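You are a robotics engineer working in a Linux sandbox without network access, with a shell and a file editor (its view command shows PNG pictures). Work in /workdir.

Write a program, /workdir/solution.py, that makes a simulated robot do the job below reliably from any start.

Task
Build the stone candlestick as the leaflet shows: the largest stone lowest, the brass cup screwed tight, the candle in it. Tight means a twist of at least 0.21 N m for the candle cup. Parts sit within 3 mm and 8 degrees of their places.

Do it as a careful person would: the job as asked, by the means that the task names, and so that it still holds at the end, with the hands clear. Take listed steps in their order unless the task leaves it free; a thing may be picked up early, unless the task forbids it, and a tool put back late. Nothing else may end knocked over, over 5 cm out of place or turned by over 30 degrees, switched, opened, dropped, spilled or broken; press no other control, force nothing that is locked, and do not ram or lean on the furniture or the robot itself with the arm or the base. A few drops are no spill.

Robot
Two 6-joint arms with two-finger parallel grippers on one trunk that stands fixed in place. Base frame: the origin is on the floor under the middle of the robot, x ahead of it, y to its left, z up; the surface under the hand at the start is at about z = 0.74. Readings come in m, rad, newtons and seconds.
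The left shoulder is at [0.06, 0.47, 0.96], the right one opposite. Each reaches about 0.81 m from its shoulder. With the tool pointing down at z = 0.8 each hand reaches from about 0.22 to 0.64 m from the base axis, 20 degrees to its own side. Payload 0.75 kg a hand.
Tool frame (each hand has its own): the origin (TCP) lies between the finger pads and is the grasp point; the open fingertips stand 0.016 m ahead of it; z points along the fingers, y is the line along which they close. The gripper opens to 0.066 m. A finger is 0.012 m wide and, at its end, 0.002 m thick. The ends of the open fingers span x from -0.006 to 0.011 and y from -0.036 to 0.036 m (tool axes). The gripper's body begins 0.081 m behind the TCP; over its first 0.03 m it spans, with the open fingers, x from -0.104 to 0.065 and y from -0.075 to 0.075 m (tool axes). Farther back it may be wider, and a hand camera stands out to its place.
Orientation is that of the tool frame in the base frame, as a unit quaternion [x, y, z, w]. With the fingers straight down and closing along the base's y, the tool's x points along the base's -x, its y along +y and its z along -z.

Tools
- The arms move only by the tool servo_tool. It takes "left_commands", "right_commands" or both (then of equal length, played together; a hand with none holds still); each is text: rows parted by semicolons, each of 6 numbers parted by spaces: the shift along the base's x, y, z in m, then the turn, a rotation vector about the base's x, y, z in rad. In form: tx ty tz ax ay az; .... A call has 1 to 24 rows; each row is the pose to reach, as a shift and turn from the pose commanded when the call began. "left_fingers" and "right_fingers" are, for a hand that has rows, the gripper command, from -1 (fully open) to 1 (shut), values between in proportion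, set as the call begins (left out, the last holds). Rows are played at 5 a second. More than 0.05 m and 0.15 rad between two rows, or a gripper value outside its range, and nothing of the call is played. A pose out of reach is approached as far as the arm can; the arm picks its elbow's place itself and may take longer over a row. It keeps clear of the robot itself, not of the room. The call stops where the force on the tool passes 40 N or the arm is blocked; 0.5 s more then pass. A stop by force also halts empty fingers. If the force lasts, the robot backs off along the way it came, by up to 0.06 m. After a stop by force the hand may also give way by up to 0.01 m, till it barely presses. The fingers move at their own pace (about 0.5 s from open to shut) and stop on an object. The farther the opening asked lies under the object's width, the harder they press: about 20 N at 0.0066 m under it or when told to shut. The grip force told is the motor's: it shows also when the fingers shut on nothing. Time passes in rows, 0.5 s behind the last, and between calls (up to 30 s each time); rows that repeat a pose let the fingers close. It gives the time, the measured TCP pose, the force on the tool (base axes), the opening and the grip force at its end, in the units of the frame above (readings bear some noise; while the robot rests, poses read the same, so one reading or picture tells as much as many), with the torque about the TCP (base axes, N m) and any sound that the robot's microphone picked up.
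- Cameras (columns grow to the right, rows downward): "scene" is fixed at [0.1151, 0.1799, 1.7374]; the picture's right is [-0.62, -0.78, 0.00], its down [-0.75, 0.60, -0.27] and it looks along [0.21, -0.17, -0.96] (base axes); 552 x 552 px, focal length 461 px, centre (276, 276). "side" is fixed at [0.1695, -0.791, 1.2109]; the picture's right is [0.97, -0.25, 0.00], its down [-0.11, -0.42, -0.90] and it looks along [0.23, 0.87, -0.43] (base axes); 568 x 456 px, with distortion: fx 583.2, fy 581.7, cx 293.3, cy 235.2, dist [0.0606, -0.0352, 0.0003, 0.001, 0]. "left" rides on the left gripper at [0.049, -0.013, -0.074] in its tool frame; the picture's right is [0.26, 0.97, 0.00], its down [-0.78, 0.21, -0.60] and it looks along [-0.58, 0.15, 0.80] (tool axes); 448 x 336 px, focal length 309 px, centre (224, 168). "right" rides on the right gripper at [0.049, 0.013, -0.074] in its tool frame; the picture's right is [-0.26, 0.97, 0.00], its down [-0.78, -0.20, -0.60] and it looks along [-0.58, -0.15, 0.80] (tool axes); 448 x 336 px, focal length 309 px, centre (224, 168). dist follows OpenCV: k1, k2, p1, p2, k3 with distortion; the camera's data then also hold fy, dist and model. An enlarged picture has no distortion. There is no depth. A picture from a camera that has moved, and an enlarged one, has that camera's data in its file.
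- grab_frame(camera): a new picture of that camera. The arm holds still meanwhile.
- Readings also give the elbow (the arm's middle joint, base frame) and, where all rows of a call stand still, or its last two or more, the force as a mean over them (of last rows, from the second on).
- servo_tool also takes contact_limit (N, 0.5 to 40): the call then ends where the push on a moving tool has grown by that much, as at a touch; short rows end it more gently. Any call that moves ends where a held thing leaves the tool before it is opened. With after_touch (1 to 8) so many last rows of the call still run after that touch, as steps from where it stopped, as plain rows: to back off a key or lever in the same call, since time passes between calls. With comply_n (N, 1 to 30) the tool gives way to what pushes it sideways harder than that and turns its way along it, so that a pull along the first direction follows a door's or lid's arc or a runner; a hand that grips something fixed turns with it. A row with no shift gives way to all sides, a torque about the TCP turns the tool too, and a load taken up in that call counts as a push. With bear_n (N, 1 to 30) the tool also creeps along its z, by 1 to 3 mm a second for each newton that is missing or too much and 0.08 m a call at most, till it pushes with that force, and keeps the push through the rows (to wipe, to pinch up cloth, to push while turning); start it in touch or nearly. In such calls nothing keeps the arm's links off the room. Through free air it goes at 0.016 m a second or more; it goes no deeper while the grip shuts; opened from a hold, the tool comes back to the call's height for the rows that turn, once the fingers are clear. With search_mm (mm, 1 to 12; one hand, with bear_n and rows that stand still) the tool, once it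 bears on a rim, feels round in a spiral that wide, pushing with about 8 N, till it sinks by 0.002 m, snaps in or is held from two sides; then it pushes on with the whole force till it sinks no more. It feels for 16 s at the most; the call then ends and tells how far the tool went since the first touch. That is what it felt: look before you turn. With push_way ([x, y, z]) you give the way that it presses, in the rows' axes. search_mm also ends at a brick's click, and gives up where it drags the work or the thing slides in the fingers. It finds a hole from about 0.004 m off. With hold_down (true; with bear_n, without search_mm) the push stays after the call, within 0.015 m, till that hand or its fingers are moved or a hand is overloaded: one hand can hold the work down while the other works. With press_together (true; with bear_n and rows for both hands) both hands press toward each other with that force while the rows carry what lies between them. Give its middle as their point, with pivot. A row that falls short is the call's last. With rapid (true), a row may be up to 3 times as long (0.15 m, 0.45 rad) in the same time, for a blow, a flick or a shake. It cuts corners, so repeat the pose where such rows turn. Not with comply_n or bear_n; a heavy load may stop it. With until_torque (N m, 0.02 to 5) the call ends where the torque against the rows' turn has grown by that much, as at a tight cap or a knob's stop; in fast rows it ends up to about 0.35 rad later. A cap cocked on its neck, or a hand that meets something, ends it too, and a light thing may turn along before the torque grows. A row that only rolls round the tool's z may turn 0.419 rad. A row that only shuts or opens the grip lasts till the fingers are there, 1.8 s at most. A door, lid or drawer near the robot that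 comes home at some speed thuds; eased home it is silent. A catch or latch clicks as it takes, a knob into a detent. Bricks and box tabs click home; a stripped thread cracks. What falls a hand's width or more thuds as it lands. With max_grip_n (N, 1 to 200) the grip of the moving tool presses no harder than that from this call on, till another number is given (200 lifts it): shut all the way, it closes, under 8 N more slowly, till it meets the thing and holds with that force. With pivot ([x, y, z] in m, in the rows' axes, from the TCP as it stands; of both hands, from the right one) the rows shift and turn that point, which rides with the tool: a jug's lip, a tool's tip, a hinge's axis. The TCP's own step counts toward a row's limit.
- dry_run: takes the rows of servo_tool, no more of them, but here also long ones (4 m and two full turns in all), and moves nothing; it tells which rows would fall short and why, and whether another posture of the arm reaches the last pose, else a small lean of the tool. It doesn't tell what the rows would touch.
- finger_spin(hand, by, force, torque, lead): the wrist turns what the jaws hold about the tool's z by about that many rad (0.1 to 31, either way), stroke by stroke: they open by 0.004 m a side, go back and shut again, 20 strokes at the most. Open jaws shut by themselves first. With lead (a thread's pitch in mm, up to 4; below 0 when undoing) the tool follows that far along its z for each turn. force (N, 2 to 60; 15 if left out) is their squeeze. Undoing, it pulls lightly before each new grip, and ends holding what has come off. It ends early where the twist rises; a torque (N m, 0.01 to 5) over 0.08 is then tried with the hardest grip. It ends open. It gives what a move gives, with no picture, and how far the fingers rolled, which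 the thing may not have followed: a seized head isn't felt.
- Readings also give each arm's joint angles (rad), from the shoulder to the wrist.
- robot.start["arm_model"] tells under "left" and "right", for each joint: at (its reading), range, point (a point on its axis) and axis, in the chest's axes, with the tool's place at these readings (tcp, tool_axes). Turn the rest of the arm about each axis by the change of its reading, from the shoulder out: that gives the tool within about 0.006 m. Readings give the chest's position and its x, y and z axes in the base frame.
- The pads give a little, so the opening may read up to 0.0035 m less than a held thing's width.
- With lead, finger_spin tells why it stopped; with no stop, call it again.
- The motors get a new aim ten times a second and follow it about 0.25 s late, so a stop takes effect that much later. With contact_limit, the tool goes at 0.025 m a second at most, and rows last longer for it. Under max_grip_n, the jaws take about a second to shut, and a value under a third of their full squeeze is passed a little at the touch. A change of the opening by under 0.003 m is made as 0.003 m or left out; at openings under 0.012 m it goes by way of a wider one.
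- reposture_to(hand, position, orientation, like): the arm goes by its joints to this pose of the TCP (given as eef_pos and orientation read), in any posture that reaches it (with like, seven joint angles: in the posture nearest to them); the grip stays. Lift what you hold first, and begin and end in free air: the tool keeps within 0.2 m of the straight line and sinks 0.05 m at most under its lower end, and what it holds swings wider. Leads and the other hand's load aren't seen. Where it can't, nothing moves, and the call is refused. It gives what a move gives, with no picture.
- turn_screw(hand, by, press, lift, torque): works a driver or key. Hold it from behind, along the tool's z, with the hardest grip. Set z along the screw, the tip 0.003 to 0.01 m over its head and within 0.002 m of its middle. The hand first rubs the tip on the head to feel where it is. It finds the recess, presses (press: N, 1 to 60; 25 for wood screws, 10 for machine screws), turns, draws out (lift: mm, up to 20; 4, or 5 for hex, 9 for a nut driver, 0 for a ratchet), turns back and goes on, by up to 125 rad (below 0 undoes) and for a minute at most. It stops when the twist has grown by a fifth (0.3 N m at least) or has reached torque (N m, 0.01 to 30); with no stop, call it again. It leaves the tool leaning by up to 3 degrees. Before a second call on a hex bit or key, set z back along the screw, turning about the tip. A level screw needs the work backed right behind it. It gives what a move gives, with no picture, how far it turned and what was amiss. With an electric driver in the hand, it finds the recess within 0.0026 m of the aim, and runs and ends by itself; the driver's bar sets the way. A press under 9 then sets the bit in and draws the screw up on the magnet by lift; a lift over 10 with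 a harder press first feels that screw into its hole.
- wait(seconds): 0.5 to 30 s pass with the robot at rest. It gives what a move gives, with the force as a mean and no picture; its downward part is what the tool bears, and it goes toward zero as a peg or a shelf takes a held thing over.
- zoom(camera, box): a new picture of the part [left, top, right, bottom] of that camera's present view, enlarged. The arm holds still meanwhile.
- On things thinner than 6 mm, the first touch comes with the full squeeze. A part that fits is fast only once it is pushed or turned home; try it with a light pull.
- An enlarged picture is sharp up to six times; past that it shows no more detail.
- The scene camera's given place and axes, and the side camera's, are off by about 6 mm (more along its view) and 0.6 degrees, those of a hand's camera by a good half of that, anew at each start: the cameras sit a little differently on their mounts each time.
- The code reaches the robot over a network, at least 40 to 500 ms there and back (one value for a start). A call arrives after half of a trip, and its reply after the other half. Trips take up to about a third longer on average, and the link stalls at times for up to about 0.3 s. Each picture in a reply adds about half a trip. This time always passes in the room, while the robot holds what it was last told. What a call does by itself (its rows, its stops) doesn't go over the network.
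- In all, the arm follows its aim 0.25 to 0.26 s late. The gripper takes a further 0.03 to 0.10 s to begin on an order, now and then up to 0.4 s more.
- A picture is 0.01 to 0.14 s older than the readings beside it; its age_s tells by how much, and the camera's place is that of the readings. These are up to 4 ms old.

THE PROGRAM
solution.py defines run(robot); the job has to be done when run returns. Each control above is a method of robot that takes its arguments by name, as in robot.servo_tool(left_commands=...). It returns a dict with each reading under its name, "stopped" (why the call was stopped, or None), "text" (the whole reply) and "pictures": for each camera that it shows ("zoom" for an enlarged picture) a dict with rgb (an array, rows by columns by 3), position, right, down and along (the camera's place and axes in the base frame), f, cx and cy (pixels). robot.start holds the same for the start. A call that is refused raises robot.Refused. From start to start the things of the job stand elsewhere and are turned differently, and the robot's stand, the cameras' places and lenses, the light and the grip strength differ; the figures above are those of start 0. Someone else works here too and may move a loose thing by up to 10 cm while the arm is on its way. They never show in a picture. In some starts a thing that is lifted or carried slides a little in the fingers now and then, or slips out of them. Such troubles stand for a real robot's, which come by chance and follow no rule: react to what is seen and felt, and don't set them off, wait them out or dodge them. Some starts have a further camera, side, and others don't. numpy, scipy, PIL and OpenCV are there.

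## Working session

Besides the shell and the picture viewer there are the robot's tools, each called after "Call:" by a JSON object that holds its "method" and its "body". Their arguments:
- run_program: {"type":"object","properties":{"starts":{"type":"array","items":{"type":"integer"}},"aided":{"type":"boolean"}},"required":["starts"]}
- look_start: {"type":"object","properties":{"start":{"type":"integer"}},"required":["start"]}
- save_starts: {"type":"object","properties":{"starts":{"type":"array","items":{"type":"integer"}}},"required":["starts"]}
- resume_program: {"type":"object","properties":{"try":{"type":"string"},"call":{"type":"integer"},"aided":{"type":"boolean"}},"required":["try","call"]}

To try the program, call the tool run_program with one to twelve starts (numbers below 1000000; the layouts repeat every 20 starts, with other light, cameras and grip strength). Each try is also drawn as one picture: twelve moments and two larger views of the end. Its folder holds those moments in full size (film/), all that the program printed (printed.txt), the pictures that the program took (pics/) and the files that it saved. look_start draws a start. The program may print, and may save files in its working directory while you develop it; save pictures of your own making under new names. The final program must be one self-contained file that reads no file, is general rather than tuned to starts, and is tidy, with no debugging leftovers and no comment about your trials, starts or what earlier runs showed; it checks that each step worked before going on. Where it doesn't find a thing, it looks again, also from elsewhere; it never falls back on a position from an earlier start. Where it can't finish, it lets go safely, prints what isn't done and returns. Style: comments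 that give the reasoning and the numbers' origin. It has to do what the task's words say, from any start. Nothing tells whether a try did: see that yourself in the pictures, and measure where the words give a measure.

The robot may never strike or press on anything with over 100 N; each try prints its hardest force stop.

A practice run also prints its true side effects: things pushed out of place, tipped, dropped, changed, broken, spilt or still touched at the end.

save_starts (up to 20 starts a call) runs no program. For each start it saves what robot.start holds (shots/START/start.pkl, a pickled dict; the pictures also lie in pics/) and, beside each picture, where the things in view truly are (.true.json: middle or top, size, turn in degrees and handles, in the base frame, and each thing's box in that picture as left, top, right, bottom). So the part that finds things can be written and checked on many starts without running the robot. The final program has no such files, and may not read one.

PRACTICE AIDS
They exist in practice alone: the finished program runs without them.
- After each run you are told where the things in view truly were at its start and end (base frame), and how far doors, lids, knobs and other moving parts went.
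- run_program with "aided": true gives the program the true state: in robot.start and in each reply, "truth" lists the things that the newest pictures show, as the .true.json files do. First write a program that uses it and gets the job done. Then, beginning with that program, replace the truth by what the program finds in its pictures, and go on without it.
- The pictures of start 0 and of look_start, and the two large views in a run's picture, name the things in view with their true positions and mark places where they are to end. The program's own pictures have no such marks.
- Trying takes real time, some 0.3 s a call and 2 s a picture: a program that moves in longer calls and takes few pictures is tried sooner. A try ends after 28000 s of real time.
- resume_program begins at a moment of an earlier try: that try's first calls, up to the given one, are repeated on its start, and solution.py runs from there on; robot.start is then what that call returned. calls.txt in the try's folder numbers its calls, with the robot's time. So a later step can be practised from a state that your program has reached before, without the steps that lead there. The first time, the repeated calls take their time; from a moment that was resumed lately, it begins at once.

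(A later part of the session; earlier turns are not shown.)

View /tmp/a.png

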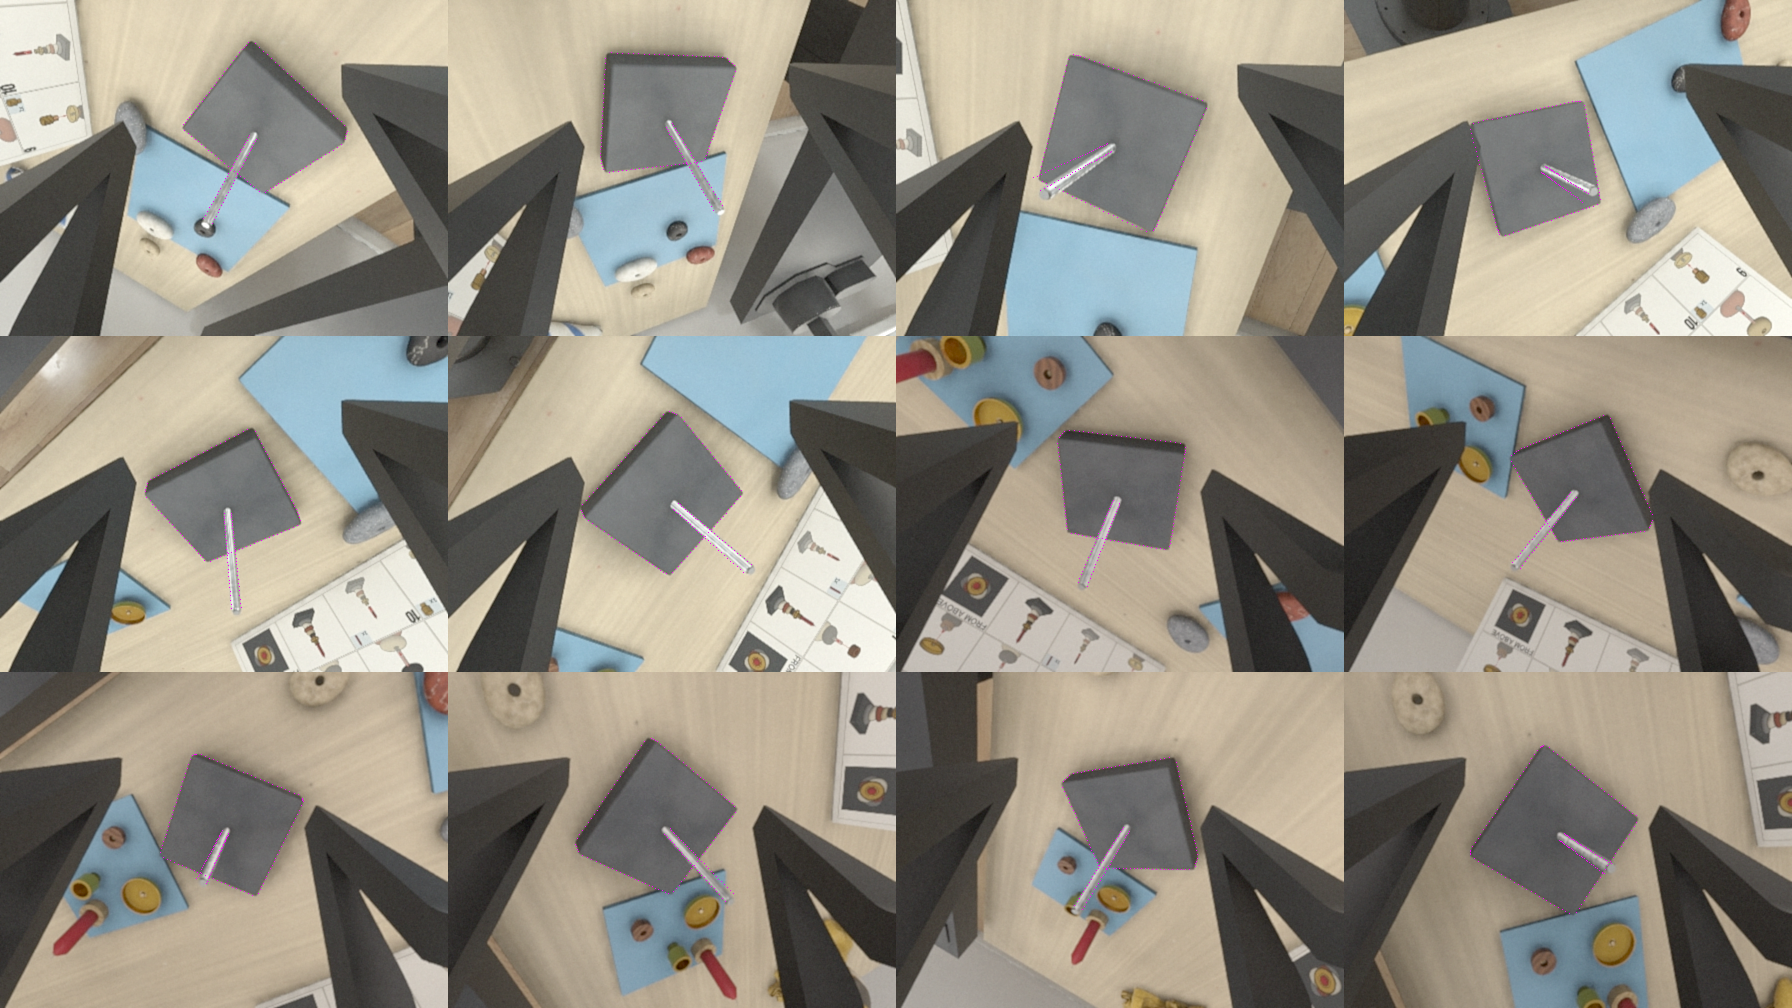

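```bash
cd /workdir && wc -l src/*.py dev/*.py && cat src/a_geometry.py src/b_shapes.py
```

```text
   101 src/a_geometry.py
   177 src/b_shapes.py
   261 src/c_vision.py
    27 src/c_vision2_kit.py
   122 src/d0_scene.py
   294 src/d_arm.py
    61 src/e_gauge.py
   129 src/f_hand.py
   425 src/g_job.py
     8 dev/build.py
    24 dev/c1.py
    18 dev/ck.py
    23 dev/data.py
    13 dev/f1.py
    49 dev/f2.py
    51 dev/fit0.py
    17 dev/g1.py
    29 dev/g2.py
    10 dev/g3.py
     6 dev/g4.py
    53 dev/hook.py
     9 dev/j1.py
    41 dev/learn.py
    70 dev/lib0.py
    14 dev/mkparts.py
    12 dev/mont.py
    28 dev/off.py
    25 dev/p1.py
     9 dev/p2.py
    17 dev/r1.py
    17 dev/r2.py
    16 dev/s1.py
    15 dev/s2.py
    22 dev/s3.py
    50 dev/s4.py
    86 dev/s5.py
    13 dev/s6.py
  1600 dev/sol.py
    21 dev/sv1.py
    10 dev/t1.py
    13 dev/t2.py
    15 dev/t3.py
    34 dev/t4.py
    12 dev/t5.py
     7 dev/t6.py
    15 dev/t7.py
    19 dev/t8.py
     4 dev/v1.py
    16 dev/v2.py
    25 dev/v3.py
    11 dev/v4.py
     5 dev/v5.py
    11 dev/v6.py
     5 dev/v7.py
    17 dev/v8.py
    36 dev/x1.py
    60 dev/x2.py
    20 dev/x3.py
    26 dev/x4.py
    25 dev/x5.py
    26 dev/x6.py
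    43 dev/x7.py
  4418 total
"""Builds the stone candlestick.

The scene camera says roughly where the parts lie.  Everything fine is done with the hand cameras, by laying a
known outline of a part on the edges in a picture.  The plinth, seen from several sides, is also the gauge that
takes the joints' errors out of each arm's readings.  Each part is looked at, taken, measured again as it sits in
the fingers, brought over the rod and let down; then it is checked that it is on.

Poses are 4 x 4 matrices; lengths are in metres and angles in radians.
"""
import itertools

import cv2
import numpy as np
from scipy.linalg import block_diag
from scipy.optimize import least_squares
from scipy.spatial.transform import Rotation

TABLE = 0.74                    # height of the table top, from the task sheet
UP = np.array([0.0, 0.0, 1.0])
DOWN = np.diag([-1.0, 1.0, -1.0])       # the tool's axes with the fingers down and the camera toward the robot


class Trouble(Exception):
    """A step did not work; the caller looks again and starts the step anew."""


# ------------------------------------------------------------------------------------------------- geometry

def norm(v):
    return np.linalg.norm(v, axis=-1)


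def unit(v):
    return v / np.maximum(norm(v), 1e-12)[..., None]


def wrap(angle):
    return (angle + np.pi) % (2 * np.pi) - np.pi


def turn(x=0.0, y=0.0, z=0.0):
    """The rotation matrix of a rotation vector."""
    return cv2.Rodrigues(np.array([x, y, z], float))[0]


def turn_of(matrix):
    return Rotation.from_matrix(matrix[:3, :3]).as_rotvec()


def turn_between(a, b):
    """The shortest rotation that takes the direction a to the direction b."""
    axis = np.cross(a, b)
    return turn(*unit(axis) * np.arctan2(norm(axis), np.dot(a, b)))


def frame(place=(0, 0, 0), axes=np.eye(3)):
    pose = np.eye(4)
    pose[:3, :3], pose[:3, 3] = axes, place
    return pose


def inverse(pose):
    return frame(-pose[:3, :3].T @ pose[:3, 3], pose[:3, :3].T)


def carry(pose, points):
    return np.asarray(points, float) @ pose[:3, :3].T + pose[:3, 3]


def shifted(pose, by):
    return frame(pose[:3, 3] + by, pose[:3, :3])


def nudged(pose, step):
    """The pose shifted by step[:3] and turned about its own origin by step[3:]."""
    return frame(pose[:3, 3] + step[:3], turn(*step[3:]) @ pose[:3, :3])


def step_between(start, end):
    """The step that nudges one pose to the other."""
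    return np.r_[end[:3, 3] - start[:3, 3], turn_of(end[:3, :3] @ start[:3, :3].T)]


def heading(pose):
    return np.arctan2(pose[1, 0], pose[0, 0])


def lean(pose):
    """The angle between a pose's z axis and the vertical."""
    return np.arccos(np.clip(pose[2, 2], -1, 1))


def ring(count):
    """Unit vectors round the z axis."""
    angle = (np.arange(count) + 0.5) * 2 * np.pi / count
    return np.c_[np.cos(angle), np.sin(angle), np.zeros(count)]


def least(choices):
    """The choice whose first entry, its cost, is least; None if there is no choice."""
    return min(choices, key=lambda choice: choice[0], default=None)


# ------------------------------------------------------------------------------------------------- shapes
# A shape's outline(eye) gives, in the shape's own frame, points on the edges seen from the eye, for each the
# outward normal of the plane through the eye and that edge, and a kind: RIM for an edge of any sort, HOLE where
# the side that the normal points to is dark, LIT where it is bright.
RIM, HOLE, LIT = 0, -1, 1
ROD_RADIUS, ROD_TOP, PLINTH_HALF, PLINTH_TOP = 0.004, 0.152, 0.065, 0.028      # heights above the table


def edge_normals(points, tangents, outward, eye):
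    normals = unit(np.cross(tangents, points - eye))
    return normals * np.where((normals * outward).sum(-1) < 0, -1, 1)[..., None]


def joined(pieces):
    return (np.vstack([p[0] for p in pieces]), np.vstack([p[1] for p in pieces]),
            np.concatenate([np.full(len(p[0]), p[2]) for p in pieces]))


def box(low, high):
    return np.array(list(itertools.product(*zip(low, high))), float)


def block_outline(corners, eye, spacing, bevel=0.0):
    """Points and normals along the silhouette of a convex block, grown by the radius of its edges."""
    middle = corners.mean(0)
    rays = (corners - eye) @ turn_between(UP, unit(middle - eye))
    order = cv2.convexHull((rays[:, :2] / rays[:, 2:]).astype(np.float32), returnPoints=False)[:, 0]
    points, tangents = [], []
    for start, end in zip(corners[order], corners[np.roll(order, 1)]):
        count = max(int(norm(end - start) / spacing), 1)
        points.append(start + np.outer((np.arange(count) + 0.5) / count, end - start))
        tangents.append(np.tile(end - start, (count, 1)))
    points = np.vstack(points)
    normals = edge_normals(points, np.vstack(tangents), points - middle, eye)
    return points + bevel * normals, normals


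class Fingers:
    """The two fingers in the tool's frame, as wedges measured from the hand cameras' pictures."""
    tip = box((-0.0012, 0.0, 0.0156), (0.0086, 0.0020, 0.0156))[::2]        # y counts from the pad outward
    root = box((-0.0176, 0.0046, -0.03), (0.0178, 0.0221, -0.03))[::2]

    def __init__(self, gap):
        self.gap = gap

    def wedges(self, length=1.0):
        corners = np.vstack([self.tip, self.tip + length * (self.root - self.tip)]) + [0, self.gap / 2, 0]
        return corners, corners * [1, -1, 1]

    def outline(self, eye):
        pieces = []
        for wedge in self.wedges():
            points, normals = block_outline(wedge, eye, 0.002)
            free = points[:, 2] > -0.02         # further back the wedge runs into the finger's base
            pieces.append((points[free], normals[free], LIT))
        return joined(pieces)


class Plinth:
    """The slate block, which stands 2 mm off the table, with its rod; the origin lies on the table under the rod."""
    bevel = 0.003
    corners = box((bevel - PLINTH_HALF,) * 2 + (0.002 + bevel,), (PLINTH_HALF - bevel,) * 2 + (PLINTH_TOP - bevel,))
    half = np.array([PLINTH_HALF, PLINTH_HALF, 0.0])

    def __init__(self):
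        self.built = PLINTH_TOP         # the height up to which parts cover the rod

    def skin(self):
        flat = np.linspace(-PLINTH_HALF, PLINTH_HALF, 17)
        top = [(x, y, PLINTH_TOP) for x in flat for y in flat]
        return np.vstack([top] + [ring(6) * ROD_RADIUS + UP * z for z in np.linspace(PLINTH_TOP, ROD_TOP, 30)])

    def outline(self, eye):
        pieces = [(*block_outline(self.corners, eye, 0.005, self.bevel), LIT)]
        rod = np.outer(np.arange(self.built + 0.004, ROD_TOP - 0.002, 0.004), UP)
        across = unit(np.cross(UP, rod - eye))
        pieces += [(rod + side * ROD_RADIUS * across, side * across, RIM) for side in (-1, 1)]
        return joined(pieces)


class Stone:
    """A drilled pebble; the origin is the middle of its hole, z runs along the hole and y across its least width.

    A convex body is given by how far it reaches in each direction.  Seen from above, that is an ellipse's reach
    times a Fourier series (waves: the factors of cos 0, sin 0, cos a, sin a, ... in thousandths).  Seen from the
    side, all five stones have the same profile: a polynomial in the direction's steepness, from 0 to 1.
    """
    profile, mouth = (-1.62, 4.62, -5.38, 2.36, 0, 1), 0.00487

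    def __init__(self, half, waves):
        self.half, self.waves = np.array(half) / 1000, (np.reshape(waves, (-1, 2)) @ [0.001, -0.001j])[::-1]

    def reach(self, directions):
        x, y, z = np.moveaxis(directions * self.half, -1, 0)
        plan = np.hypot(x, y) * np.polyval(self.waves, np.exp(1j * np.arctan2(y, x))).real
        return np.hypot(plan, z) * np.polyval(self.profile, np.arctan2(np.abs(z), plan) * 2 / np.pi)

    def touch(self, directions):
        """The surface points that have these normals: the gradient of the reach."""
        steps = np.eye(3) * 1e-4
        return (self.reach(directions[:, None] + steps) - self.reach(directions[:, None] - steps)) / 2e-4

    def skin(self):
        return self.touch(np.vstack([unit((ring(32) + UP * z) / self.half) for z in (-9, -2, -0.6, 0, 0.6, 2, 9)]))

    def outline(self, eye):
        # Normals are spread evenly on the sphere that the ellipsoid is a stretched copy of, then leaned toward
        # the eye until their tangent planes pass through it.
        toward = unit(eye / self.half)
        around = ring(72) @ turn_between(UP, toward).T
        leaning = np.zeros((len(around), 1))
        for _ in range(4):
            normals = (around + leaning * toward) / self.half
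            leaning = leaning + ((self.reach(normals) - normals @ eye) / norm(eye / self.half))[:, None]
        normals = unit((around + leaning * toward) / self.half)
        pieces = [(self.touch(normals), normals, RIM)]
        if abs(unit(eye)[2]) > 0.35:        # seen more flatly, the hole's mouth is a mere shade
            out = ring(16)
            rim = out * self.mouth + UP * (self.half[2] - 0.0004) * np.sign(eye[2])
            pieces.append((rim, edge_normals(rim, np.cross(UP, out), -out, eye), HOLE))
        return joined(pieces)


class Turned:
    """A turned part, given by its cross-section: corners (radius, height) in mm, anticlockwise, about an origin
    on the axis at half height.  Of a plain part only the silhouette counts, less the foot, which a socket hides."""
    cell = 0.0001

    def __init__(self, section, plain=False):
        self.section, self.plain = np.array(section) / 1000, plain
        self.half = np.array([self.section[:, 0].max()] * 2 + [self.section[:, 1].max()])
        self.solid = np.zeros((int(2 * self.half[2] / self.cell) + 5, int(self.half[0] / self.cell) + 5), np.uint8)
        cv2.fillPoly(self.solid, [np.round(self.cells(self.section)).astype(np.int32)], 1)
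        self.solid = cv2.erode(self.solid, np.ones((3, 3)))

    def cells(self, places):
        return (places + [0, self.half[2]]) / self.cell + [0, 1]

    def reach(self, directions):
        return (np.stack([norm(directions[..., :2]), directions[..., 2]], -1) @ self.section.T).max(-1)

    def skin(self):
        ends = zip(self.section, np.roll(self.section, 1, 0))
        places = np.vstack([np.linspace(a, b, int(norm(b - a) / 0.006) + 1, endpoint=False) for a, b in ends])
        return np.vstack([ring(int(radius / 0.001) + 1) * radius + UP * height for radius, height in places])

    def in_sight(self, points, eye):
        path = points[:, None] + unit(eye - points)[:, None] * np.geomspace(0.0004, 0.07, 50)[:, None]
        cells = self.cells(np.stack([norm(path[..., :2]), path[..., 2]], -1)).round().astype(int)
        cells = np.clip(cells, 0, np.array(self.solid.shape[::-1]) - 1)
        return ~self.solid[cells[..., 1], cells[..., 0]].any(1)

    def outline(self, eye):
        sides = np.roll(self.section, -1, 0) - self.section
        faces = unit(sides[:, ::-1] * [1, -1])      # outward normals of the sides that begin at each corner
        pieces = []
        for (radius, height), side, face, last in zip(self.section, sides, faces, np.roll(faces, 1, 0)):
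            if radius > 0.003 and not (self.plain and height < 0):
                out = ring(max(int(radius / 0.00035), 24))
                points = out * radius + UP * height
                facing = [((out * f[0] + UP * f[1]) * (eye - points)).sum(-1) > 0 for f in (face, last)]
                keep = (facing[0] != facing[1]) if self.plain else (facing[0] | facing[1])
                points, out = points[keep], out[keep]
                pieces.append((points, edge_normals(points, np.cross(UP, out), out, eye)))
            # An outer wall's silhouette lies where its normal is square to the line of sight.
            cosine = (radius + face[1] * (height - eye[2]) / max(face[0], 1e-6)) / max(norm(eye[:2]), 1e-6)
            if face[0] > 0.1 and radius > 0.003 and abs(cosine) < 0.95:
                count = max(int(norm(side) / 0.002), 1)
                along = [radius, height] + np.outer((np.arange(count) + 0.5) / count, side)
                for angle in np.arctan2(eye[1], eye[0]) + np.arccos(cosine) * np.array([-1, 1]):
                    basis = np.array([[np.cos(angle), np.sin(angle), 0], UP])
                    pieces.append((along @ basis, np.tile(face @ basis, (count, 1))))
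        points, normals, kinds = joined([(*piece, RIM) for piece in pieces])
        keep = self.in_sight(points, eye)
        return points[keep], normals[keep], kinds[keep]
```

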